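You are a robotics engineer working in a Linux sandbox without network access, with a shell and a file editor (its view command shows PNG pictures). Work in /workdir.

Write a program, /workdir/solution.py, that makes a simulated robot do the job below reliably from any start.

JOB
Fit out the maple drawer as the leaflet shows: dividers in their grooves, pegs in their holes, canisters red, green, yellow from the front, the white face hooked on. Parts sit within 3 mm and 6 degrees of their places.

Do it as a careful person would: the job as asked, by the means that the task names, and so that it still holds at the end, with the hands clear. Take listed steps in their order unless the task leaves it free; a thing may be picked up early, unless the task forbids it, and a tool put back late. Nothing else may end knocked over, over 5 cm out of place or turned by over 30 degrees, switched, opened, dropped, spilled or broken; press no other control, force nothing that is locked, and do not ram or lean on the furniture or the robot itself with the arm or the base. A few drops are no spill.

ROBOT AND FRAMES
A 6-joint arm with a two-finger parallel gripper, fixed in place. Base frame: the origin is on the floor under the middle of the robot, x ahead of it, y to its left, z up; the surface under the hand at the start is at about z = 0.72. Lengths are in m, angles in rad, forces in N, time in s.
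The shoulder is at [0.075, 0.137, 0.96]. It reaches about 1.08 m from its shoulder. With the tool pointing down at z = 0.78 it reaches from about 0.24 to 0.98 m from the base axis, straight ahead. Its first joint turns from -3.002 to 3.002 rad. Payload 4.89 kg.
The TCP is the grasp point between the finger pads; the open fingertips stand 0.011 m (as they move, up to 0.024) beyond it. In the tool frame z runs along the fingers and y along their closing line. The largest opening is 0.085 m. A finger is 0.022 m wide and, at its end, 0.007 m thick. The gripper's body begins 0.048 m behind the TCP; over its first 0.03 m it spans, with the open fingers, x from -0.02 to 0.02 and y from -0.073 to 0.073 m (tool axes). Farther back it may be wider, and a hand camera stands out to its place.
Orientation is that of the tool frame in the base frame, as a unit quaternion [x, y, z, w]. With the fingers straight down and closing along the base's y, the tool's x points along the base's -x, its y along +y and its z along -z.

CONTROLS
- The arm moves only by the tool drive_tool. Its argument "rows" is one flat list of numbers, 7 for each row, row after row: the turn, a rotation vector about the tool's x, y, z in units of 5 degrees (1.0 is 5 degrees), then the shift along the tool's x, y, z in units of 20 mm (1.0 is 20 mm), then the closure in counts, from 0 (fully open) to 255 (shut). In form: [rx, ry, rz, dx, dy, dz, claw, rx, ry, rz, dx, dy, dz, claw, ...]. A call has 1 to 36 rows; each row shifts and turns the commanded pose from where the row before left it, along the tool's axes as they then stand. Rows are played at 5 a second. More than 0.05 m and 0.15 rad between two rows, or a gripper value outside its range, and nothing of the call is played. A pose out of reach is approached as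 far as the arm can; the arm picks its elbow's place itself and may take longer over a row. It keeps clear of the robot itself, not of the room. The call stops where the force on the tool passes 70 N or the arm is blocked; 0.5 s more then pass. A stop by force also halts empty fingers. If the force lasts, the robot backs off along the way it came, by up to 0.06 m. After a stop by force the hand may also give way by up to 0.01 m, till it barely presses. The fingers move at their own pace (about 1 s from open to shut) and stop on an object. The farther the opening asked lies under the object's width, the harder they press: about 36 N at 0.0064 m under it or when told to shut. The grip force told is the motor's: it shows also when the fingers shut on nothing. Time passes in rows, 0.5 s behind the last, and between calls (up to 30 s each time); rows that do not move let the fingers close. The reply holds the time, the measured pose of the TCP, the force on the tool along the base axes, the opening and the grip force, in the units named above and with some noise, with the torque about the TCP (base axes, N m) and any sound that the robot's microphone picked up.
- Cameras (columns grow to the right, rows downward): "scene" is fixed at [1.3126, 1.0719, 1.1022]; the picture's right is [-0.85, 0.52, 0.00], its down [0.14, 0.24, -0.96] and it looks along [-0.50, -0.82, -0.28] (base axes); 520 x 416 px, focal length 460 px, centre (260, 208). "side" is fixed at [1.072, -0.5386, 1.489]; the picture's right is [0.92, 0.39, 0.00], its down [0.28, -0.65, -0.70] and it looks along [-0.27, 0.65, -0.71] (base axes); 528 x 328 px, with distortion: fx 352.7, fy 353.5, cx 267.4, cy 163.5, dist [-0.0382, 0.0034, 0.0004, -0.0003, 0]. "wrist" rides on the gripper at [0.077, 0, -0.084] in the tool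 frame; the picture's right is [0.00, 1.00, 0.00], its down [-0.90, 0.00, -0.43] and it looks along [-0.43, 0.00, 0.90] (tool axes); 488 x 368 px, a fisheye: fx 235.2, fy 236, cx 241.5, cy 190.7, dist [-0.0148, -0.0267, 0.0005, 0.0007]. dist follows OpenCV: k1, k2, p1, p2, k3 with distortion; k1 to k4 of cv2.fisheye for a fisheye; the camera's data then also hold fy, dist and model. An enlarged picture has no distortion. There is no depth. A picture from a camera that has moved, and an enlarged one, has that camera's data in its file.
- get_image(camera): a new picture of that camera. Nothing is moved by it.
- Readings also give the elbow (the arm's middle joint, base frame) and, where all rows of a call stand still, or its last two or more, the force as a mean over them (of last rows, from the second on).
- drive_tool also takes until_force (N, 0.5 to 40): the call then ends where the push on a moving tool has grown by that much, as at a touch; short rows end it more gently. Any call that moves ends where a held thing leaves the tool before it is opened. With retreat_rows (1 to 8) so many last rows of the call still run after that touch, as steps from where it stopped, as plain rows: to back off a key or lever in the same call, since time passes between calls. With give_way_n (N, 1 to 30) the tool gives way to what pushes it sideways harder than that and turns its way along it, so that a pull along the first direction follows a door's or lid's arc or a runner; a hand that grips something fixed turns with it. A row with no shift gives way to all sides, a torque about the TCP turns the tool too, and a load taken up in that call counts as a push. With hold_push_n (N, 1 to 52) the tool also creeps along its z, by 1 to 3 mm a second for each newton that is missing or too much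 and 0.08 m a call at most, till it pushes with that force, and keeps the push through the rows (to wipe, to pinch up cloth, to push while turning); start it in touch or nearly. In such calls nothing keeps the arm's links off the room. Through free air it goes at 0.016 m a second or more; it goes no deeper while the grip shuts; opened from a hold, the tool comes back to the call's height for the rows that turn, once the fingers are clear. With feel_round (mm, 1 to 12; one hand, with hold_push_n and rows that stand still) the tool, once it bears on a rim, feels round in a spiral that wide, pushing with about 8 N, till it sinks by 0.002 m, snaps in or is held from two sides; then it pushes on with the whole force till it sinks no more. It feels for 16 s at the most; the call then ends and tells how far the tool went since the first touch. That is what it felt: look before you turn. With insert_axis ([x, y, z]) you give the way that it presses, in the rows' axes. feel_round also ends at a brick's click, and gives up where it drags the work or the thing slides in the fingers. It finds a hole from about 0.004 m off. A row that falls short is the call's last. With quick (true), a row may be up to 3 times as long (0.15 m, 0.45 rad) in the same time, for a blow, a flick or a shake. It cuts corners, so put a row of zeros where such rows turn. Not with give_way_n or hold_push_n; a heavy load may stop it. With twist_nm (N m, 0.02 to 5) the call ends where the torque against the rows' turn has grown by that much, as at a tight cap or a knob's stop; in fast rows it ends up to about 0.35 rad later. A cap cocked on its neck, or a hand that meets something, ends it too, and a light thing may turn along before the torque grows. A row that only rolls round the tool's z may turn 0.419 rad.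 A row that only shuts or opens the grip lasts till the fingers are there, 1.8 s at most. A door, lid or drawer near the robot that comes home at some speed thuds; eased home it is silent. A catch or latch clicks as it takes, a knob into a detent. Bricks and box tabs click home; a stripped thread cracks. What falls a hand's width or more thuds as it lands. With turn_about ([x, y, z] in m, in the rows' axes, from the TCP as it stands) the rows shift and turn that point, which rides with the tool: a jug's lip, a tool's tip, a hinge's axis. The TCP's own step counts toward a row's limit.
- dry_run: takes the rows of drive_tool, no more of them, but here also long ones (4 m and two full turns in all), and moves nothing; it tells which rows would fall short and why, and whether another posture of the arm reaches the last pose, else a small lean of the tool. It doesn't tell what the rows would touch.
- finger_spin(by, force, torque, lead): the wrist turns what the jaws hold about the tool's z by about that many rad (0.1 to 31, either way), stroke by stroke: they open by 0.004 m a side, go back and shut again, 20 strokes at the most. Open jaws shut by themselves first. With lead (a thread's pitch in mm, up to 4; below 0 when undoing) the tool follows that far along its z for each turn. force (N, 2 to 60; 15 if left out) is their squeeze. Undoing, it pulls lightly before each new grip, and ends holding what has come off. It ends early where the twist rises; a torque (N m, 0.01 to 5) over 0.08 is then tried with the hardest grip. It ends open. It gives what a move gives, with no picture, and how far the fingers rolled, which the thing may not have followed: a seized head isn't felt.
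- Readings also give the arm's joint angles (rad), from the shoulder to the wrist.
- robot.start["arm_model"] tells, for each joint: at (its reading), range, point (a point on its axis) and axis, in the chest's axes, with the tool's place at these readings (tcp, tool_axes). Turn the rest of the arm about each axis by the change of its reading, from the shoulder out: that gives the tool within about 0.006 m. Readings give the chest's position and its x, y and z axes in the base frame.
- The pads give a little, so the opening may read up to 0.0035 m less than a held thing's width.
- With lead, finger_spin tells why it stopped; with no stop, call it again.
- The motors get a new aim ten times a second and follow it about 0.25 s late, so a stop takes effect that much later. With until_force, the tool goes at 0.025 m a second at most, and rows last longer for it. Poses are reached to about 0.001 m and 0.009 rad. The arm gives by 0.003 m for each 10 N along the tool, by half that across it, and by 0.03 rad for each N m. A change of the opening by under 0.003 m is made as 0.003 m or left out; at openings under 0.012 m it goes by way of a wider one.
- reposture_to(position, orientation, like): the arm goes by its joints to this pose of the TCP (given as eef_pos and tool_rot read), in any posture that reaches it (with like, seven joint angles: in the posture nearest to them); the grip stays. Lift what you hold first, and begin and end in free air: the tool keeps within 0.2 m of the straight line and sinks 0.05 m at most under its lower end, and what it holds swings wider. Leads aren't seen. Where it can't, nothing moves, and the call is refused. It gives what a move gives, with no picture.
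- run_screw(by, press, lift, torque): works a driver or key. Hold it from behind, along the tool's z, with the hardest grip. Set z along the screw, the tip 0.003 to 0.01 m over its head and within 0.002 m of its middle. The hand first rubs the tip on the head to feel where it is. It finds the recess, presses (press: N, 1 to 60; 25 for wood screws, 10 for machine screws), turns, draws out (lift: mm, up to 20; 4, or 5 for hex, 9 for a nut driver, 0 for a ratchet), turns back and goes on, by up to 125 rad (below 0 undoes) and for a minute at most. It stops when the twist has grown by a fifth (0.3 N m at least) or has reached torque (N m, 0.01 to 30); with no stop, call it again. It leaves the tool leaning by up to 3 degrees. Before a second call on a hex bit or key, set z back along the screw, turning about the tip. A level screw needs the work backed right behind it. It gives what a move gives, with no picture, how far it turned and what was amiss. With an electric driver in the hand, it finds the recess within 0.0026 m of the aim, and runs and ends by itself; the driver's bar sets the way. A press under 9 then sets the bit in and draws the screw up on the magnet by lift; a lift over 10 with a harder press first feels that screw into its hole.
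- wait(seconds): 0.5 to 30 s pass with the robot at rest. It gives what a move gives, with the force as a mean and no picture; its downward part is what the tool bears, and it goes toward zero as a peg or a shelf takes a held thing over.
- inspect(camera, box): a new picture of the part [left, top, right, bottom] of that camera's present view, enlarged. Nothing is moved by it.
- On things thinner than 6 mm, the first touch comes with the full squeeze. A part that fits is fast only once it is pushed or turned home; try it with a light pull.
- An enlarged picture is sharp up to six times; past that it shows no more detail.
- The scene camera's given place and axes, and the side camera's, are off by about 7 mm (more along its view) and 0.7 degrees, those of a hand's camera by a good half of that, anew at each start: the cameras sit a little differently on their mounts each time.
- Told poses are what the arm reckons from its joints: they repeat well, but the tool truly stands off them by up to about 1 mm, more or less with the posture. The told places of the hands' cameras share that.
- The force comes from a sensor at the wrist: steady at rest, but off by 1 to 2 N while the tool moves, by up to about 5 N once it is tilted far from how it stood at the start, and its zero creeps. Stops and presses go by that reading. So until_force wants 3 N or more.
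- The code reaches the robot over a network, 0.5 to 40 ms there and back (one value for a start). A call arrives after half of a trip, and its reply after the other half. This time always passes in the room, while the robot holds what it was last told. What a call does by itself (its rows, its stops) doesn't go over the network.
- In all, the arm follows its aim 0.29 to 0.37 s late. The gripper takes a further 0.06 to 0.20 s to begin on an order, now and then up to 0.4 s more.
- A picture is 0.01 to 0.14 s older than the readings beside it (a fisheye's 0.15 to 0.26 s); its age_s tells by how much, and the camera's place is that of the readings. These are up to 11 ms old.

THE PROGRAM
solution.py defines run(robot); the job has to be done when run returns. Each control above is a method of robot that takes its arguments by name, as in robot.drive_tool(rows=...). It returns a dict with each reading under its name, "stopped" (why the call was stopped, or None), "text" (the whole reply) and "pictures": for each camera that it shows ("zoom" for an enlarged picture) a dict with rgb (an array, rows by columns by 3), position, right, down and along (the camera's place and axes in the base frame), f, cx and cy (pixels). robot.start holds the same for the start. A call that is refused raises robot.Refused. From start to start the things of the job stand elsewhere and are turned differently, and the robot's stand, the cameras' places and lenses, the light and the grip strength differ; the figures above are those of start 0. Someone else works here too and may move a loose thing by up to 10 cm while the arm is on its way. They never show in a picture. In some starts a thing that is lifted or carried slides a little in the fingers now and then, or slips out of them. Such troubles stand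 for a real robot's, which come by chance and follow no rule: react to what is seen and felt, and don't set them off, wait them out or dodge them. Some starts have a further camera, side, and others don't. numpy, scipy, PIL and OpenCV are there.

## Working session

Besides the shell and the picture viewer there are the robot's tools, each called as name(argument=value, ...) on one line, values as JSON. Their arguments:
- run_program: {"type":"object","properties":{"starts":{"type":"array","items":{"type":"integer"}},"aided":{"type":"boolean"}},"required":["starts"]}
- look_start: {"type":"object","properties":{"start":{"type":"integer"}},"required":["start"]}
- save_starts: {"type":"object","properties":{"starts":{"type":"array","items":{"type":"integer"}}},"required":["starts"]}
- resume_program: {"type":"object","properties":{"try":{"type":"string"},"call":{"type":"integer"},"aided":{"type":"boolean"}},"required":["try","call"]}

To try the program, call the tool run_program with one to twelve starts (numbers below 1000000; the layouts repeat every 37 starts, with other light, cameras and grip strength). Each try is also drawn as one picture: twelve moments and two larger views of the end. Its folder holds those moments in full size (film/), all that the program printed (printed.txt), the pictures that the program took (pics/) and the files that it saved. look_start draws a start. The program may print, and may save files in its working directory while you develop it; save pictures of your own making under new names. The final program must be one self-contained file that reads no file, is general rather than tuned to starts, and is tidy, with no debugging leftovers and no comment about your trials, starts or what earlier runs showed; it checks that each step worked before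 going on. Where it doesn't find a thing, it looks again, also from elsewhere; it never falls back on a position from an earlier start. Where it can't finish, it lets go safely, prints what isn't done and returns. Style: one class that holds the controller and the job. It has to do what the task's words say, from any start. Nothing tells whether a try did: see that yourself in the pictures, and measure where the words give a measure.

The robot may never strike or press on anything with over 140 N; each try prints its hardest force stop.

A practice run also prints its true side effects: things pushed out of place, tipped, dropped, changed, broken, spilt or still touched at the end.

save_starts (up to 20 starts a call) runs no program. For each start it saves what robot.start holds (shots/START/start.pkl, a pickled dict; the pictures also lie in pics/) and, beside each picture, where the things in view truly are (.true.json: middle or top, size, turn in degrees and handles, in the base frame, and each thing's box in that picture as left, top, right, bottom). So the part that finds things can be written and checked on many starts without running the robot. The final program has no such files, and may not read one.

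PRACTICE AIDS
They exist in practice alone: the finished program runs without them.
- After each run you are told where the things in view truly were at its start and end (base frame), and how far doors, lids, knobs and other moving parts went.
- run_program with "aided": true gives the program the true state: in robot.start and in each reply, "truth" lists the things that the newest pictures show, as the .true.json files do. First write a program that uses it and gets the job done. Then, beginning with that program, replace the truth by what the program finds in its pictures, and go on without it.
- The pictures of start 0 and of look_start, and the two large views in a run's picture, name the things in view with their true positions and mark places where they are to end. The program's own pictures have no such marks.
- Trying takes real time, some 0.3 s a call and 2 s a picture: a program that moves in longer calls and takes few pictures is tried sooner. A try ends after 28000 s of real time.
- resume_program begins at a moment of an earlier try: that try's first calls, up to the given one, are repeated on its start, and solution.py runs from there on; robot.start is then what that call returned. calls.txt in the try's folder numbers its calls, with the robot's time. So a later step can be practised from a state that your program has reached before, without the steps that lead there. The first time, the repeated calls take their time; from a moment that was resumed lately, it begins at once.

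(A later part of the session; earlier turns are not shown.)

run_program(starts=[0], aided=true)

```text
start 0: the program ran to its end; ended at 1 s after 13 calls; force stops 0; side effects: none; picture: runs/004_start0/film.png
truly, at the start (base frame, m): long notched divider middle [0.879, -0.083, 0.748], turned 100.0 degrees; long plain divider middle [0.872, -0.043, 0.748], turned 100.0 degrees; long plain divider middle [0.886, -0.122, 0.748], turned 100.0 degrees; short notched divider middle [0.9, -0.201, 0.748], turned 100.0 degrees; short notched divider middle [0.893, -0.161, 0.748], turned 100.0 degrees; walnut cup peg middle [0.712, -0.188, 0.759], turned 81.0 degrees; walnut cup peg middle [0.665, -0.181, 0.759], turned 81.0 degrees; walnut cup peg middle [0.721, -0.134, 0.759], turned 81.0 degrees; walnut cup peg middle [0.673, -0.126, 0.759], turned 81.0 degrees; walnut cup peg middle [0.729, -0.08, 0.759], turned 81.0 degrees; walnut cup peg middle [0.682, -0.072, 0.759], turned 81.0 degrees; red canister middle [0.799, 0.6, 0.754], turned 86.0 degrees; green canister middle [0.691, 0.625, 0.754], turned 79.0 degrees; yellow canister middle [0.906, 0.64, 0.754], turned 80.0 degrees; white drawer face middle [0.73, 0.5, 0.771], turned 177.0 degrees; leaflet middle [0.501, 0.19, 0.853], turned 87.0 degrees
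truly, at the end (base frame, m): long notched divider middle [0.879, -0.083, 0.748], turned 100.0 degrees; long plain divider middle [0.872, -0.043, 0.748], turned 100.0 degrees; long plain divider middle [0.886, -0.122, 0.748], turned 100.0 degrees; short notched divider middle [0.9, -0.201, 0.748], turned 100.0 degrees; short notched divider middle [0.893, -0.161, 0.748], turned 100.0 degrees; walnut cup peg middle [0.712, -0.188, 0.759], turned 81.0 degrees; walnut cup peg middle [0.665, -0.181, 0.759], turned 81.0 degrees; walnut cup peg middle [0.721, -0.134, 0.759], turned 81.0 degrees; walnut cup peg middle [0.673, -0.126, 0.759], turned 81.0 degrees; walnut cup peg middle [0.729, -0.08, 0.759], turned 81.0 degrees; walnut cup peg middle [0.682, -0.072, 0.759], turned 81.0 degrees; red canister middle [0.799, 0.6, 0.754], turned 86.0 degrees; green canister middle [0.691, 0.625, 0.754], turned 79.0 degrees; yellow canister middle [0.906, 0.64, 0.754], turned 80.0 degrees; white drawer face middle [0.73, 0.5, 0.771], turned 177.0 degrees; leaflet middle [0.501, 0.19, 0.853], turned 87.0 degrees
51.0, 'cx': -229.4, 'cy': 210.4, 'age_s': 0.043, 'rgb': (416, 520, 3)}}
scene [275, 180, 340, 240] None {'zoom': {'position': array([1.3126, 1.0719, 1.1022]), 'right': array([-0.8529,  0.522 ,  0.    ]), 'down': array([ 0.1449,  0.2367, -0.9607]), 'along': array([-0.5015, -0.8194, -0.2775]), 'f': 3188.9, 'cx': -69.3, 'cy': 194.1, 'age_s': 0.026, 'rgb': (416, 520, 3)}}
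side [110, 28, 255, 190] None {'zoom': {'position': array([ 1.072 , -0.5386,  1.489 ]), 'right': array([0.9217, 0.3879, 0.    ]), 'down': array([ 0.2753, -0.6541, -0.7046]), 'along': array([-0.2733,  0.6494, -0.7096]), 'f': 707.8, 'cx': 436.3, 'cy': 274.9, 'age_s': 0.034, 'rgb': (328, 528, 3)}}
side [225, 90, 345, 205] None {'zoom': {'position': array([ 1.072 , -0.5386,  1.489 ]), 'right': array([0.9217, 0.3879, 0.    ]), 'down': array([ 0.2753, -0.6541, -0.7046]), 'along': array([-0.2733,  0.6494, -0.7096]), 'f': 1005.9, 'cx': 213.4, 'cy': 209.9, 'age_s': 0.031, 'rgb': (328, 528, 3)}}
side [215, 195, 320, 295] None {'zoom': {'position': array([ 1.072 , -0.5386,  1.489 ]), 'right': array([0.9217, 0.3879, 0.    ]), 'down': array([ 0.2753, -0.6541, -0.7046]), 'along': array([-0.2733,  0.6494, -0.7096]), 'f': 1152.7, 'cx': 263.5, 'cy': -102.9, 'age_s': 0.047, 'rgb': (328, 528, 3)}}
side [155, 185, 235, 262] None {'zoom': {'position': array([ 1.072 , -0.5386,  1.489 ]), 'right': array([0.9217, 0.3879, 0.    ]), 'down': array([ 0.2753, -0.6541, -0.7046]), 'along': array([-0.2733,  0.6494, -0.7096]), 'f': 1496.2, 'cx': 572.3, 'cy': -91.2, 'age_s': 0.054, 'rgb': (328, 528, 3)}}
side [243, 55, 365, 120] None {'zoom': {'position': array([ 1.072 , -0.5386,  1.489 ]), 'right': array([0.9217, 0.3879, 0.    ]), 'down': array([ 0.2753, -0.6541, -0.7046]), 'along': array([-0.2733,  0.6494, -0.7096]), 'f': 1516.7, 'cx': 105.2, 'cy': 491.9, 'age_s': 0.027, 'rgb': (328, 528, 3)}}
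scene [275, 215, 440, 320] None {'zoom': {'position': array([1.3126, 1.0719, 1.1022]), 'right': array([-0.8529,  0.522 ,  0.    ]), 'down': array([ 0.1449,  0.2367, -0.9607]), 'along': array([-0.5015, -0.8194, -0.2775]), 'f': 1449.5, 'cx': -47.3, 'cy': 20.5, 'age_s': 0.056, 'rgb': (416, 520, 3)}}
scene [170, 195, 345, 300] None {'zoom': {'position': array([1.3126, 1.0719, 1.1022]), 'right': array([-0.8529,  0.522 ,  0.    ]), 'down': array([ 0.1449,  0.2367, -0.9607]), 'along': array([-0.5015, -0.8194, -0.2775]), 'f': 1366.7, 'cx': 267.4, 'cy': 90.6, 'age_s': 0.029, 'rgb': (416, 520, 3)}}
2.97 times; it has an f, cx and cy of its own
```

```bash
cd /workdir; ls runs/004_start0 runs/004_start0/pics; head -c 1500 runs/004_start0/printed.txt; cat runs/004_start0/calls.txt; cat > mont.py <<'E'
import cv2,sys,numpy as np
def mont(files,out,cols=3,scale=1.0,label=True):
    ims=[]
    for f in files:
        im=cv2.imread(f) if isinstance(f,str) else f
        if scale!=1: im=cv2.resize(im,None,fx=scale,fy=scale,interpolation=cv2.INTER_CUBIC if scale>1 else cv2.INTER_AREA)
        if label and isinstance(f,str): cv2.putText(im,f.split('/')[-1][:-4],(3,14),0,0.45,(0,255,255),1)
        ims.append(im)
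    h=max(i.shape[0] for i in ims); w=max(i.shape[1] for i in ims)
    rows=(len(ims)+cols-1)//cols
    M=np.zeros((rows*h,cols*w,3),np.uint8)
    for k,i in enumerate(ims): M[k//cols*h:k//cols*h+i.shape[0],k%cols*w:k%cols*w+i.shape[1]]=i
    cv2.imwrite(out,M)
if __name__=='__main__':
    mont(sys.argv[4:],sys.argv[1],int(sys.argv[2]),float(sys.argv[3]))
E
python3 mont.py view/a.png 3 1 $(ls runs/004_start0/pics/*zoom*.png | head -6); python3 mont.py view/b.png 3 1 $(ls runs/004_start0/pics/*zoom*.png | tail -7)
```

```text
runs/004_start0:
calls.txt
film
film.png
pics
printed.txt
solution.py

runs/004_start0/pics:
000_scene.json
000_scene.png
000_side.json
000_side.png
000_wrist.json
000_wrist.png
001_zoom.json
001_zoom.png
002_zoom.json
002_zoom.png
003_zoom.json
003_zoom.png
004_zoom.json
004_zoom.png
005_zoom.json
005_zoom.png
006_zoom.json
006_zoom.png
007_zoom.json
007_zoom.png
008_zoom.json
008_zoom.png
009_zoom.json
009_zoom.png
010_zoom.json
010_zoom.png
011_zoom.json
011_zoom.png
012_zoom.json
012_zoom.png
013_zoom.json
013_zoom.png
['Refused', 'start']
[{'name': 'long notched divider', 'centre': [0.879, -0.083, 0.748], 'size': [0.008, 0.207, 0.045], 'yaw': 100.0, 'tilt': 0, 'foot_top_z': [0.726, 0.771]}, {'name': 'long plain divider', 'centre': [0.872, -0.043, 0.748], 'size': [0.008, 0.207, 0.045], 'yaw': 100.0, 'tilt': 0, 'foot_top_z': [0.726, 0.771]}, {'name': 'long plain divider', 'centre': [0.886, -0.122, 0.748], 'size': [0.008, 0.207, 0.045], 'yaw': 100.0, 'tilt': 0, 'foot_top_z': [0.726, 0.771]}, {'name': 'short notched divider', 'centre': [0.9, -0.201, 0.748], 'size': [0.008, 0.122, 0.045], 'yaw': 100.0, 'tilt': 0, 'foot_top_z': [0.726, 0.771]}, {'name': 'short notched divider', 'centre': [0.893, -0.161, 0.748], 'size': [0.008, 0.122, 0.045], 'yaw': 100.0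, 'tilt': 0, 'foot_top_z': [0.726, 0.771]}, {'name': 'walnut cup peg', 'centre': [0.712, -0.188, 0.759], 'size': [0.016, 0.016, 0.066], 'yaw': 81.0, 'tilt': 0, 'foot_top_z': [0.725, 0.792]}, {'name': 'walnut cup peg', 'centre': [0.665, -0.181, 0.759], 'size': [0.016, 0.016, 0.066], 'yaw': 81.0, 'tilt': 0, 'foot_top_z': [0.725, 0.792]}, {'name': 'walnut cup peg', 'centre': [0.721, -0.134, 0.759], 'size': [0.016, 0.016, 0.066], 'yaw': 81.0, 'tilt': 0, 'foot_top_z': [0.725, 0.792]}, {'name': 'walnut cup peg', 'centre': [0.673, -0.126, 0.759], 'size': [0.016, 0.016, 0.066], 'yaw': 81.0, 'tilt': 0, 'foot_top_z': [0.725, 0.792]}, {'name': 'walnut cup peg', 'centre': [0.729, -0.08, 0.759], 'size': [0.016, 0.016, 0.066], 'yaw': 81.0, 'tilt': 0, 'foot_top1 0.0 s inspect
2 0.1 s inspect
3 0.1 s inspect
4 0.2 s inspect
5 0.2 s inspect
6 0.3 s inspect
7 0.3 s inspect
8 0.3 s inspect
9 0.4 s inspect
10 0.4 s inspect
11 0.5 s inspect
12 0.5 s inspect
13 0.5 s inspect
```

View /workdir/view/a.png

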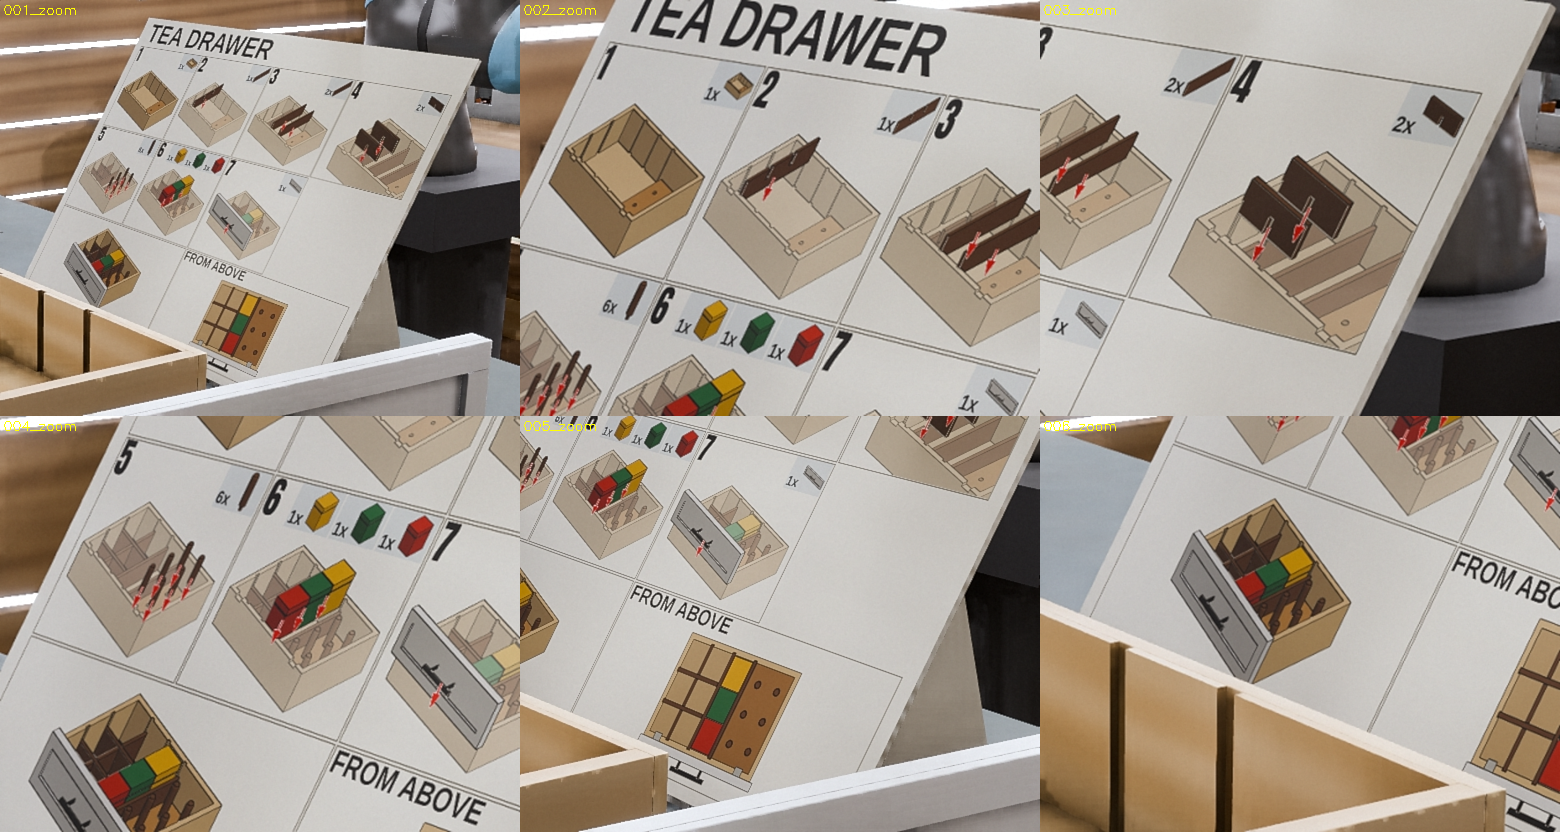

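View /workdir/view/b.png

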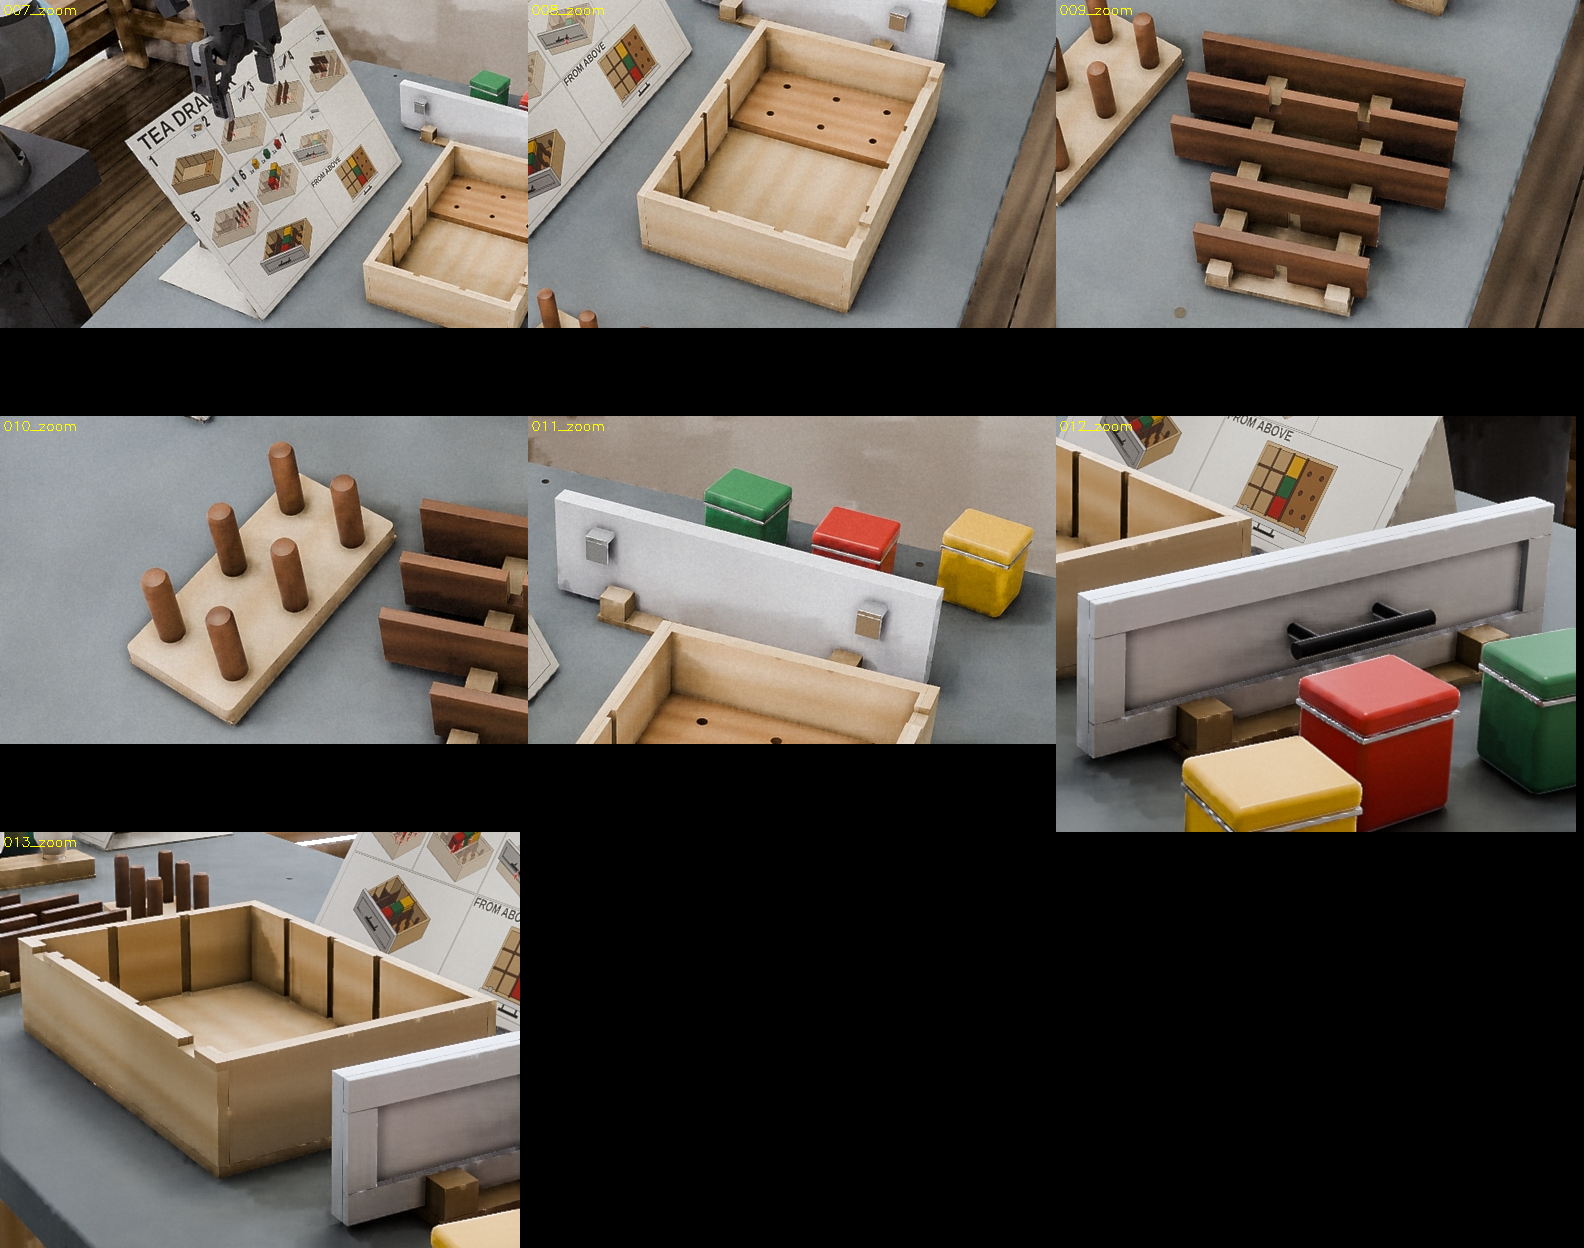

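```bash
cd /workdir; cat > tab2.py <<'E'
import json,pickle,glob,numpy as np
sizes=set()
for s in range(37):
    T={}
    for c in ['side','scene','wrist']:
        th=json.load(open(f'shots/{s}/pics/000_{c}.true.json'))['things']
        for t in th: T[(t['name'],tuple(t['centre']))]=t; sizes.add((t['name'],tuple(t['size']),tuple(t['foot_top_z']),t['tilt']))
    D=sorted([t for k,t in T.items() if 'divider' in k[0]],key=lambda t:-t['centre'][1])
    r=lambda t:np.hypot(t['centre'][0]-0.06,t['centre'][1])
    g=lambda n:[t for k,t in T.items() if n in k[0]]
    print(s,''.join({'long n':'N','long p':'P','short ':'s'}[t['name'][:6]] for t in D),'rmax div %.3f'%max(map(r,D)),'Y %.3f R %.3f G %.3f face %.3f'%tuple(r(g(n)[0]) for n in ['yellow','red','green','face']))
for x in sorted(sizes): print(x)
E
python3 tab2.py
```

```text
0 PNPss rmax div 0.864 Y 1.061 R 0.952 G 0.888 face 0.836
1 PNPss rmax div 0.811 Y 1.057 R 0.955 G 0.860 face 0.860
2 PNPss rmax div 0.915 Y 1.004 R 0.950 G 0.843 face 0.838
3 PNPss rmax div 0.931 Y 1.043 R 0.933 G 0.798 face 0.849
4 PNPss rmax div 0.757 Y 1.027 R 0.909 G 0.824 face 0.828
5 PNPss rmax div 0.859 Y 0.952 R 0.830 G 0.747 face 0.751
6 PNPss rmax div 0.844 Y 0.988 R 0.897 G 0.719 face 0.784
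7 PNPss rmax div 0.726 Y 0.922 R 0.847 G 0.655 face 0.762
8 PNPss rmax div 0.793 Y 1.038 R 0.928 G 0.734 face 0.824
9 PNPss rmax div 0.849 Y 1.061 R 0.987 G 0.898 face 0.907
10 PNPss rmax div 0.910 Y 1.016 R 0.938 G 0.773 face 0.848
11 PNPss rmax div 0.916 Y 1.049 R 0.945 G 0.788 face 0.846
12 PNPss rmax div 0.790 Y 0.933 R 0.839 G 0.704 face 0.792
13 PNPss rmax div 0.849 Y 1.031 R 0.961 G 0.856 face 0.875
14 PNPss rmax div 0.873 Y 1.030 R 0.925 G 0.817 face 0.867
15 PNPss rmax div 0.857 Y 1.048 R 0.921 G 0.781 face 0.805
16 PNPss rmax div 0.870 Y 1.059 R 0.943 G 0.815 face 0.858
17 PNPss rmax div 0.753 Y 0.956 R 0.896 G 0.752 face 0.759
18 PNPss rmax div 0.823 Y 0.919 R 0.804 G 0.736 face 0.746
19 PNPss rmax div 0.888 Y 1.044 R 0.924 G 0.809 face 0.796
20 PNPss rmax div 0.866 Y 1.025 R 0.943 G 0.840 face 0.864
21 PNPss rmax div 0.784 Y 0.985 R 0.855 G 0.736 face 0.768
22 PNPss rmax div 0.864 Y 1.000 R 0.936 G 0.796 face 0.815
23 PNPss rmax div 0.884 Y 0.974 R 0.889 G 0.810 face 0.793
24 PNPss rmax div 0.870 Y 0.975 R 0.868 G 0.758 face 0.804
25 PNPss rmax div 0.821 Y 0.987 R 0.860 G 0.714 face 0.780
26 PNPss rmax div 0.779 Y 0.924 R 0.814 G 0.641 face 0.761
27 PNPss rmax div 0.749 Y 1.020 R 0.973 G 0.830 face 0.864
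28 PNPss rmax div 0.835 Y 0.991 R 0.896 G 0.745 face 0.838
29 PNPss rmax div 0.918 Y 0.994 R 0.869 G 0.793 face 0.830
30 PNPss rmax div 0.795 Y 0.991 R 0.944 G 0.801 face 0.825
31 PNPss rmax div 0.731 Y 1.005 R 0.926 G 0.832 face 0.846
32 PNPss rmax div 0.768 Y 1.018 R 0.927 G 0.841 face 0.834
33 PNPss rmax div 0.738 Y 0.965 R 0.847 G 0.777 face 0.765
34 PNPss rmax div 0.911 Y 1.058 R 0.959 G 0.849 face 0.874
35 PNPss rmax div 0.784 Y 0.919 R 0.794 G 0.669 face 0.705
36 PNPss rmax div 0.850 Y 1.055 R 0.976 G 0.883 face 0.896
('green canister', (0.052, 0.064, 0.068), (0.72, 0.788), 0)
('leaflet', (0.42, 0.193, 0.265), (0.72, 0.985), 0)
('long notched divider', (0.008, 0.207, 0.045), (0.726, 0.771), 0)
('long plain divider', (0.008, 0.207, 0.045), (0.726, 0.771), 0)
('peg block', (0.156, 0.08, 0.016), (0.72, 0.736), 0)
('red canister', (0.052, 0.064, 0.068), (0.72, 0.788), 0)
('short notched divider', (0.008, 0.122, 0.045), (0.726, 0.771), 0)
('walnut cup peg', (0.016, 0.016, 0.066), (0.725, 0.792), 0)
('white drawer face', (0.34, 0.06, 0.09), (0.726, 0.816), 0)
('white tube bulb', (0.045, 0.045, 0.103), (0.724, 0.827), 0)
('yellow canister', (0.052, 0.064, 0.068), (0.72, 0.788), 0)
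```

```bash
cd /workdir; cat > solution.py <<'E'
import numpy as np, time
from scipy.spatial.transform import Rotation as Rot
def run(robot):
    def show(r,t0):
        print('wall %.2f'%(time.time()-t0), list(r.keys()), list(r.get('pictures',{}).keys())); print(r['text']); print()
    t0=time.time(); r=robot.drive_tool(rows=[0,0,0,0,0,-1,0]*3); show(r,t0)
    t0=time.time(); r=robot.drive_tool(rows=[0,0,0,-2,0,0,0]*5); show(r,t0)
    t0=time.time(); r=robot.drive_tool(rows=[0,0,0,0,0,0,0]); show(r,t0)
    t0=time.time(); r=robot.wait(seconds=1); show(r,t0)
    t0=time.time(); r=robot.get_image(camera='wrist'); show(r,t0)
    t0=time.time(); r=robot.inspect(camera='wrist',box=[122,92,366,276]); show(r,t0); print({a:b for a,b in r['pictures']['zoom'].items() if a!='rgb'})
    t0=time.time(); r=robot.inspect(camera='wrist',box=[0,0,488,368]); show(r,t0); print({a:b for a,b in r['pictures']['zoom'].items() if a!='rgb'})
    t0=time.time(); r=robot.inspect(camera='wrist',box=[300,200,400,300]); show(r,t0); print({a:b for a,b in r['pictures']['zoom'].items() if a!='rgb'})
    t0=time.time(); r=robot.dry_run(rows=[0,0,0,-20,0,0,0]); show(r,t0)
    for c in [50,100,150,200,230,255]:
        t0=time.time(); r=robot.drive_tool(rows=[0,0,0,0,0,0,c]); print(c,r['gripper_width'],r['grip_force'],r['time'],r['eef_pos'],time.time()-t0)
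E
```

```text
(no output)
```

run_program(starts=[0])

```text
start 0: the program ran to its end; ended at 13 s after 15 calls; force stops 0; side effects: none; picture: runs/005_start0/film.png
truly, at the start (base frame, m): long notched divider middle [0.879, -0.083, 0.748], turned 100.0 degrees; long plain divider middle [0.872, -0.043, 0.748], turned 100.0 degrees; long plain divider middle [0.886, -0.122, 0.748], turned 100.0 degrees; short notched divider middle [0.9, -0.201, 0.748], turned 100.0 degrees; short notched divider middle [0.893, -0.161, 0.748], turned 100.0 degrees; walnut cup peg middle [0.712, -0.188, 0.759], turned 81.0 degrees; walnut cup peg middle [0.665, -0.181, 0.759], turned 81.0 degrees; walnut cup peg middle [0.721, -0.134, 0.759], turned 81.0 degrees; walnut cup peg middle [0.673, -0.126, 0.759], turned 81.0 degrees; walnut cup peg middle [0.729, -0.08, 0.759], turned 81.0 degrees; walnut cup peg middle [0.682, -0.072, 0.759], turned 81.0 degrees; red canister middle [0.799, 0.6, 0.754], turned 86.0 degrees; green canister middle [0.691, 0.625, 0.754], turned 79.0 degrees; yellow canister middle [0.906, 0.64, 0.754], turned 80.0 degrees; white drawer face middle [0.73, 0.5, 0.771], turned 177.0 degrees; leaflet middle [0.501, 0.19, 0.853], turned 87.0 degrees
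truly, at the end (base frame, m): long notched divider middle [0.879, -0.083, 0.748], turned 100.0 degrees; long plain divider middle [0.872, -0.043, 0.748], turned 100.0 degrees; long plain divider middle [0.886, -0.122, 0.748], turned 100.0 degrees; short notched divider middle [0.9, -0.201, 0.748], turned 100.0 degrees; short notched divider middle [0.893, -0.161, 0.748], turned 100.0 degrees; walnut cup peg middle [0.712, -0.188, 0.759], turned 81.0 degrees; walnut cup peg middle [0.665, -0.181, 0.759], turned 81.0 degrees; walnut cup peg middle [0.721, -0.134, 0.759], turned 81.0 degrees; walnut cup peg middle [0.673, -0.126, 0.759], turned 81.0 degrees; walnut cup peg middle [0.729, -0.08, 0.759], turned 81.0 degrees; walnut cup peg middle [0.682, -0.072, 0.759], turned 81.0 degrees; red canister middle [0.799, 0.6, 0.754], turned 86.0 degrees; green canister middle [0.691, 0.625, 0.754], turned 79.0 degrees; yellow canister middle [0.906, 0.64, 0.754], turned 80.0 degrees; white drawer face middle [0.73, 0.5, 0.771], turned 177.0 degrees; maple drawer box middle [0.815, 0.23, 0.759], turned 90.0 degrees
: [[1.0, 0.0, 0.0], [0.0, 1.0, 0.0], [0.0, 0.0, 1.0]]

wall 1.11 ['stopped', 'text', 'time', 'eef_pos', 'tool_rot', 'contact_force', 'mean force', 'torque', 'gripper_width', 'grip_force', 'joint angles', 'elbow', 'chest position', 'chest axes', 'pictures'] []
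time: 5.2
eef_pos: [0.7565, 0.0792, 1.0881]
tool_rot: [0.001, 1.0, 0.0, 0.0]
contact_force: [-0.2, -0.2, 0.0]
mean force: [-0.12, -0.03, 0.26]
torque: [-0.01, -0.01, 0.01]
gripper_width: 0.0853
grip_force: 0.0
joint angles: [-0.079, 0.48, 0.0, 1.11, 1.59, 1.571, -0.077]
elbow: [0.2561, -0.0089, 1.3372]
chest position: [0.0001, 0.0, 0.96]
chest axes: [[1.0, 0.0, 0.0], [0.0, 1.0, 0.0], [0.0, 0.0, 1.0]]

wall 2.23 ['stopped', 'text', 'taken', 'pictures'] ['wrist']
taken

wall 0.94 ['stopped', 'text', '1.67 times; it has an f, cx and cy of its own', 'pictures'] ['zoom']
1.67 times; it has an f, cx and cy of its own

{'position': array([0.6805, 0.0793, 1.1724]), 'right': array([1.8e-03, 1.0e+00, 6.0e-04]), 'down': array([ 0.9019, -0.0019,  0.4319]), 'along': array([ 4.319e-01, -3.000e-04, -9.019e-01]), 'f': 391.9, 'cx': 237.5, 'cy': 259.0, 'age_s': 0.177}
wall 0.78 ['stopped', 'text', '0.48 times; it has an f, cx and cy of its own', 'pictures'] ['zoom']
0.48 times; it has an f, cx and cy of its own

{'position': array([0.6805, 0.0793, 1.1724]), 'right': array([1.8e-03, 1.0e+00, 5.0e-04]), 'down': array([ 0.9019, -0.0019,  0.4319]), 'along': array([ 4.319e-01, -3.000e-04, -9.019e-01]), 'f': 113.8, 'cx': 243.8, 'cy': 243.8, 'age_s': 0.183}
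wall 0.75 ['stopped', 'text', '3.15 times; it has an f, cx and cy of its own', 'pictures'] ['zoom']
3.15 times; it has an f, cx and cy of its own

{'position': array([0.6805, 0.0793, 1.1724]), 'right': array([1.8e-03, 1.0e+00, 5.0e-04]), 'down': array([ 0.9018, -0.0019,  0.4319]), 'along': array([ 4.319e-01, -3.000e-04, -9.018e-01]), 'f': 740.4, 'cx': -188.7, 'cy': -3.6, 'age_s': 0.19}
wall 0.28 ['stopped', 'text', 'would fall short', 'pictures'] []
would fall short: row 1 (row 1: joint 3 at its end (1 is at the shoulder); short by 0.26 m and 0.0 rad; no clear posture reaches the last pose from here)

50 0.0685 0.0 6.7 [0.7565, 0.0792, 1.0881] 0.9911928176879883
100 0.0524 0.1 7.9 [0.7565, 0.0792, 1.0881] 0.9158260822296143
150 0.0353 0.1 9.1 [0.7565, 0.0792, 1.0881] 0.8684296607971191
200 0.0183 0.1 10.4 [0.7565, 0.0792, 1.0881] 0.9106748104095459
230 0.0087 0.1 11.6 [0.7565, 0.0792, 1.0881] 1.4283719062805176
255 0.0 28.9 12.6 [0.7565, 0.0792, 1.0881] 0.9183521270751953
```

```bash
cd /workdir; grep -v -E "chest|elbow|torque:" runs/005_start0/printed.txt | head -42 | cut -c1-330; ls runs/005_start0/pics runs/005_start0/film; python3 mont.py view/a.png 2 1.5 $(ls runs/005_start0/pics/*.png | tail -4)
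```

```text
time: 1.2
eef_pos: [0.5567, 0.0794, 1.088]
tool_rot: [0.001, 1.0, 0.0, 0.001]
contact_force: [-0.3, 0.2, -0.1]
gripper_width: 0.0853
grip_force: 0.0
joint angles: [-0.112, -0.009, 0.0, 1.721, 1.714, 1.571, -0.11]
joints allow a turn about the tool's z of: [3.142, -2.793]

time: 2.9
eef_pos: [0.7571, 0.0791, 1.0883]
tool_rot: [0.001, 1.0, 0.0, -0.001]
contact_force: [0.1, 0.4, -0.1]
gripper_width: 0.0853
grip_force: 0.2
joint angles: [-0.079, 0.482, 0.0, 1.103, 1.585, 1.571, -0.077]
joints allow a turn about the tool's z of: [3.142, -2.967]

time: 3.7
eef_pos: [0.7565, 0.0792, 1.088]
tool_rot: [0.001, 1.0, 0.0, 0.0]
contact_force: [-0.4, 0.0, 0.5]
mean force: [-0.1, 0.0, 0.28]
gripper_width: 0.0853
grip_force: 0.0
joint angles: [-0.079, 0.48, 0.0, 1.11, 1.59, 1.571, -0.077]
joints allow a turn about the tool's z of: [3.142, -2.967]

time: 5.2
eef_pos: [0.7565, 0.0792, 1.0881]
tool_rot: [0.001, 1.0, 0.0, 0.0]
contact_force: [-0.2, -0.2, 0.0]
mean force: [-0.12, -0.03, 0.26]
gripper_width: 0.0853
grip_force: 0.0
joint angles: [-0.079, 0.48, 0.0, 1.11, 1.59, 1.571, -0.077]

wall 2.23 ['stopped', 'text', 'taken', 'pictures'] ['wrist']
taken

wall 0.94 ['stopped', 'text', '1.67 times; it has an f, cx and cy of its own', 'pictures'] ['zoom']
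1.67 times; it has an f, cx and cy of its own
runs/005_start0/film:
00_0s.png
01_0s.png
02_5s.png
03_5s.png
04_5s.png
05_5s.png
06_10s.png
07_10s.png
08_10s.png
09_10s.png
10_13s.png
11_13s.png

runs/005_start0/pics:
000_scene.json
000_scene.png
000_side.json
000_side.png
000_wrist.json
000_wrist.png
006_wrist.json
006_wrist.png
007_zoom.json
007_zoom.png
008_zoom.json
008_zoom.png
009_zoom.json
009_zoom.png
```

View /workdir/view/a.png

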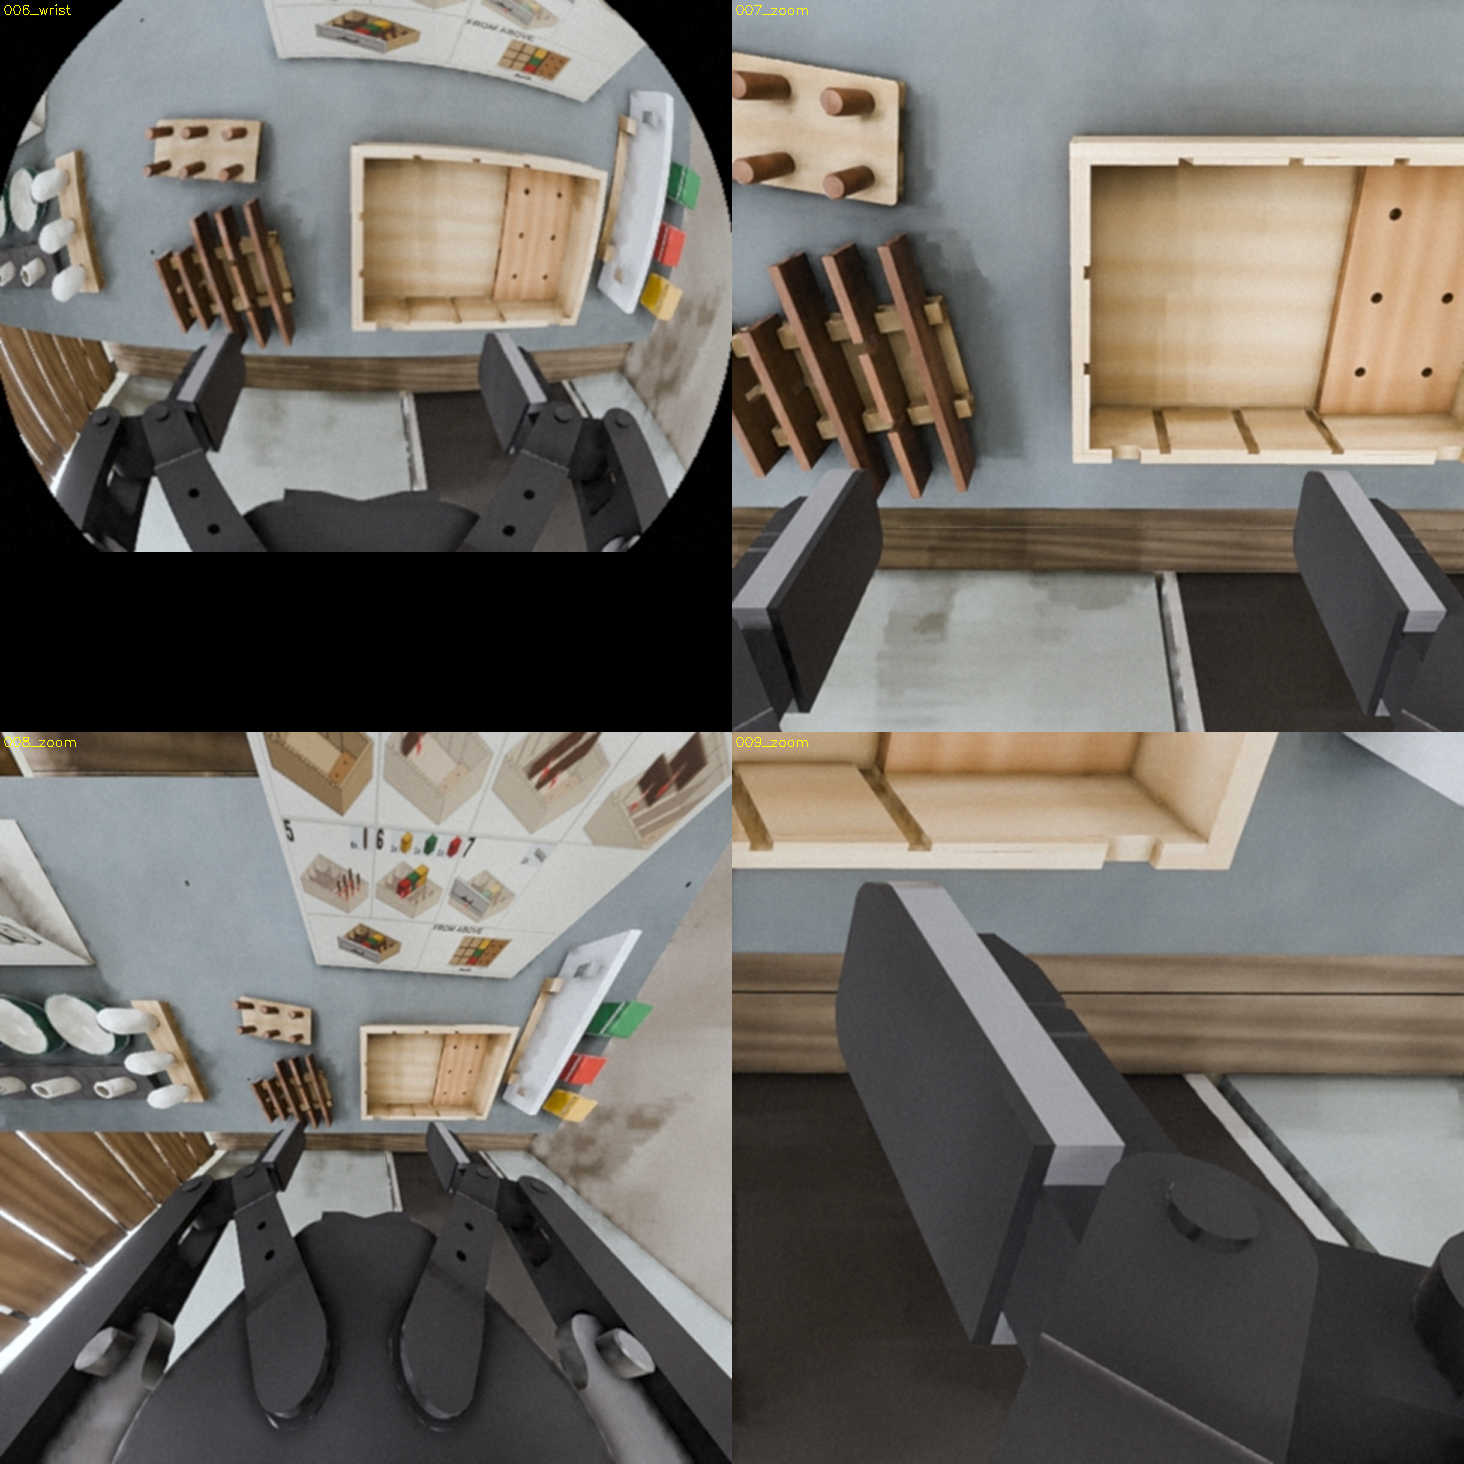

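View /workdir/runs/005_start0/film.png

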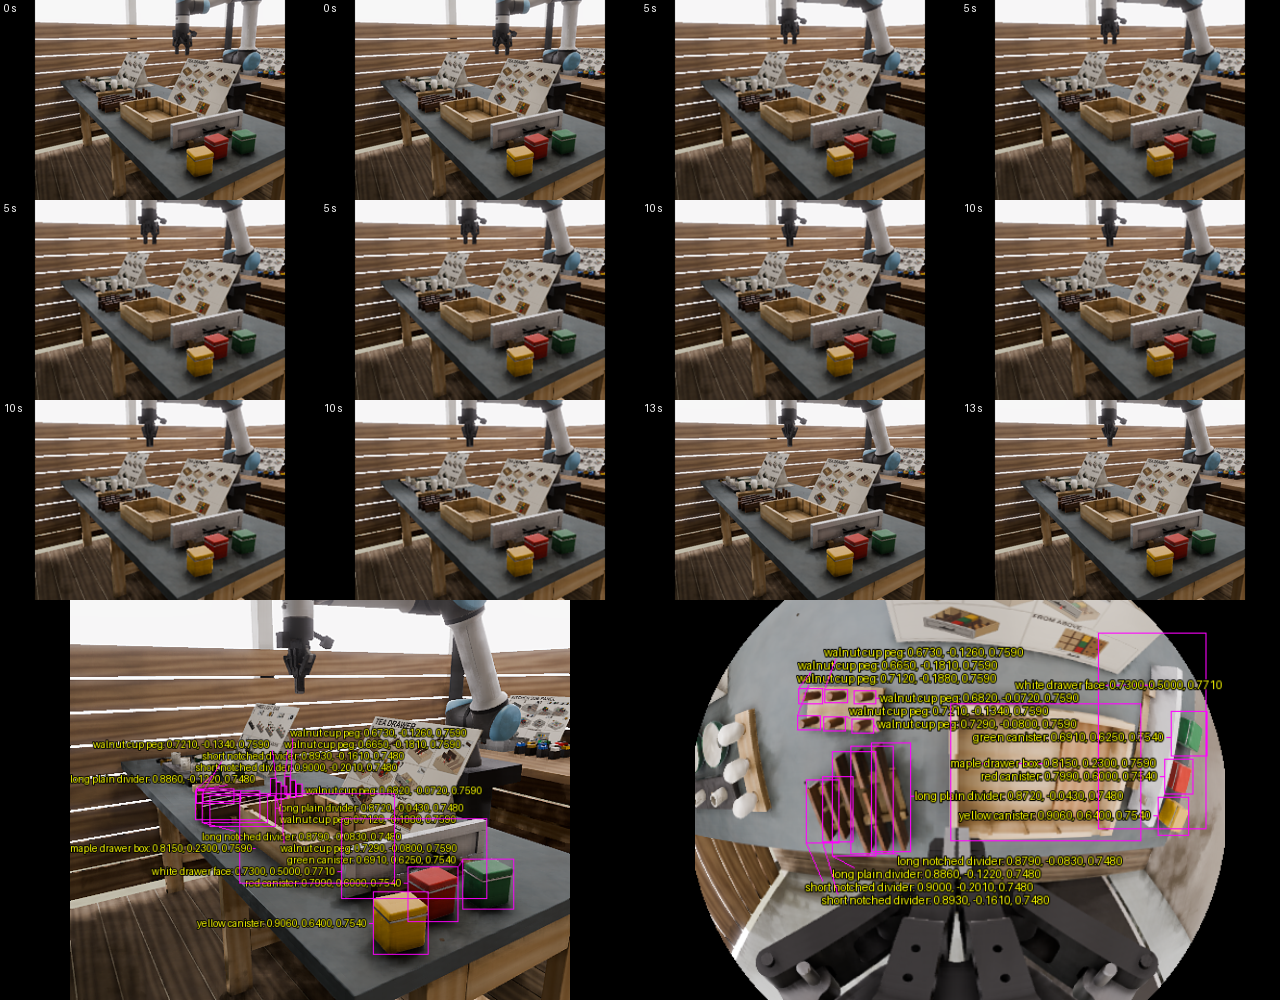

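```bash
cd /workdir; cat > dev.py <<'E'
import json,cv2,numpy as np,pickle
def load(path):
    d=json.load(open(path+'.json')); d={k:(np.array(v,float) if isinstance(v,list) else v) for k,v in d.items()}
    d['rgb']=cv2.imread(path+'.png')[:,:,::-1].copy(); return d
def ray(p,u,v):
    d=p['along']+p['right']*(u-p['cx'])/p['f']+p['down']*(v-p['cy'])/p['f']; return d
def onz(p,u,v,z):
    d=ray(p,u,v); return p['position']+d*(z-p['position'][2])/d[2]
E
python3 - <<'E'
from dev import *
from scipy.spatial.transform import Rotation as Rot
p=load('runs/004_start0/pics/007_zoom')
for u,v,z in [(124,138,.985),(330,7,.985),(263,318,.72),(402,162,.72),(160,277,.72)]: print(onz(p,u,v,z).round(3))
for s in range(0,37,3):
    st=pickle.load(open(f'shots/{s}/start.pkl','rb')); w=st['pictures']['wrist']
    R=Rot.from_quat(st['tool_rot']).as_matrix()
    print(s,(R.T@(w['position']-st['eef_pos'])).round(4),(R.T@w['along']).round(3),(R.T@w['right']).round(3),w['f'],w['cx'],w['cy'],w['dist'],st['pictures']['scene']['position'],st['pictures']['scene']['f'],st['pictures']['scene']['rgb'].shape,st['pictures']['side']['position'])
E
```

```text
[ 0.427 -0.007  0.985]
[0.485 0.416 0.985]
[ 0.579 -0.013  0.72 ]
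[0.606 0.408 0.72 ]
[ 0.389 -0.003  0.72 ]
0 [ 0.0761 -0.0004 -0.0838] [-0.432 -0.     0.902] [0. 1. 0.] 235.2 241.5 190.7 [-0.0148 -0.0267  0.0005  0.0007] [1.3126 1.0719 1.1022] 459.9 (416, 520, 3) [ 1.072  -0.5386  1.489 ]
3 [ 0.0767  0.     -0.0843] [-0.431  0.001  0.902] [ 0.002  1.    -0.   ] 235.2 241.5 190.7 [-0.0148 -0.0267  0.0005  0.0007] [ 1.2341 -0.7067  1.2859] 505.2 (416, 520, 3) [1.4215 0.701  1.4565]
6 [ 0.0775 -0.0003 -0.0842] [-0.429 -0.     0.903] [0.    1.    0.001] 235.2 241.5 190.7 [-0.0148 -0.0267  0.0005  0.0007] [1.3086 0.8708 1.156 ] 473.8 (416, 520, 3) [ 1.2933 -0.8881  1.6323]
9 [ 0.0764 -0.0006 -0.0842] [-0.43   0.001  0.903] [ 0.     1.    -0.001] 235.2 241.5 190.7 [-0.0148 -0.0267  0.0005  0.0007] [1.494  0.8703 1.1357] 407.4 (416, 520, 3) [ 0.9802 -0.399   1.6721]
12 [ 0.0774  0.0002 -0.084 ] [-0.429 -0.002  0.904] [0.    1.    0.002] 235.2 241.5 190.7 [-0.0148 -0.0267  0.0005  0.0007] [1.3814 0.7673 1.2986] 445.9 (416, 520, 3) [ 1.1676 -0.6672  1.4346]
15 [ 0.0776  0.0001 -0.0843] [-0.429 -0.001  0.903] [-0.001  1.     0.001] 235.2 241.5 190.7 [-0.0148 -0.0267  0.0005  0.0007] [ 0.9416 -0.7478  1.259 ] 409.9 (416, 520, 3) [1.3938 1.02   1.7843]
18 [ 0.0769 -0.0006 -0.0842] [-0.429  0.001  0.903] [ 0.001  1.    -0.   ] 235.2 241.5 190.7 [-0.0148 -0.0267  0.0005  0.0007] [1.3071 1.2508 1.2086] 571.5 (416, 520, 3) [ 1.3277 -0.4969  1.9479]
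21 [ 0.0764 -0.0004 -0.0843] [-0.43  -0.001  0.903] [0.001 1.    0.001] 235.2 241.5 190.7 [-0.0148 -0.0267  0.0005  0.0007] [1.3384 0.789  1.2462] 428.8 (416, 520, 3) [ 0.9371 -0.5696  1.5376]
24 [ 0.0762  0.0001 -0.0839] [-0.432  0.001  0.902] [ 0.001  1.    -0.001] 235.2 241.5 190.7 [-0.0148 -0.0267  0.0005  0.0007] [ 1.4022 -0.5653  1.277 ] 516.9 (416, 520, 3) [ 1.1172 -0.9874  1.597 ]
27 [ 0.0768  0.0009 -0.0843] [-0.432 -0.002  0.902] [-0.001  1.     0.002] 235.2 241.5 190.7 [-0.0148 -0.0267  0.0005  0.0007] [1.4275 0.8857 1.28  ] 437.8 (416, 520, 3) [ 1.2688 -0.6601  1.705 ]
30 [ 0.0762 -0.0005 -0.0841] [-0.43   0.001  0.903] [-0.     1.    -0.001] 235.2 241.5 190.7 [-0.0148 -0.0267  0.0005  0.0007] [ 1.4597 -0.8132  1.3114] 571.5 (416, 520, 3) [1.1659 1.193  1.7646]
33 [ 0.0767  0.0006 -0.0842] [-0.429 -0.001  0.903] [-0.     1.     0.001] 235.2 241.5 190.7 [-0.0148 -0.0267  0.0005  0.0007] [ 1.359  -0.4855  1.0577] 509.4 (416, 520, 3) [1.1671 1.2056 1.5497]
36 [ 0.0763  0.0002 -0.0842] [-0.43  -0.001  0.903] [0.001 1.    0.002] 235.2 241.5 190.7 [-0.0148 -0.0267  0.0005  0.0007] [ 1.3429 -0.4375  1.2976] 521.6 (416, 520, 3) [1.3373 0.8308 1.3885]
```

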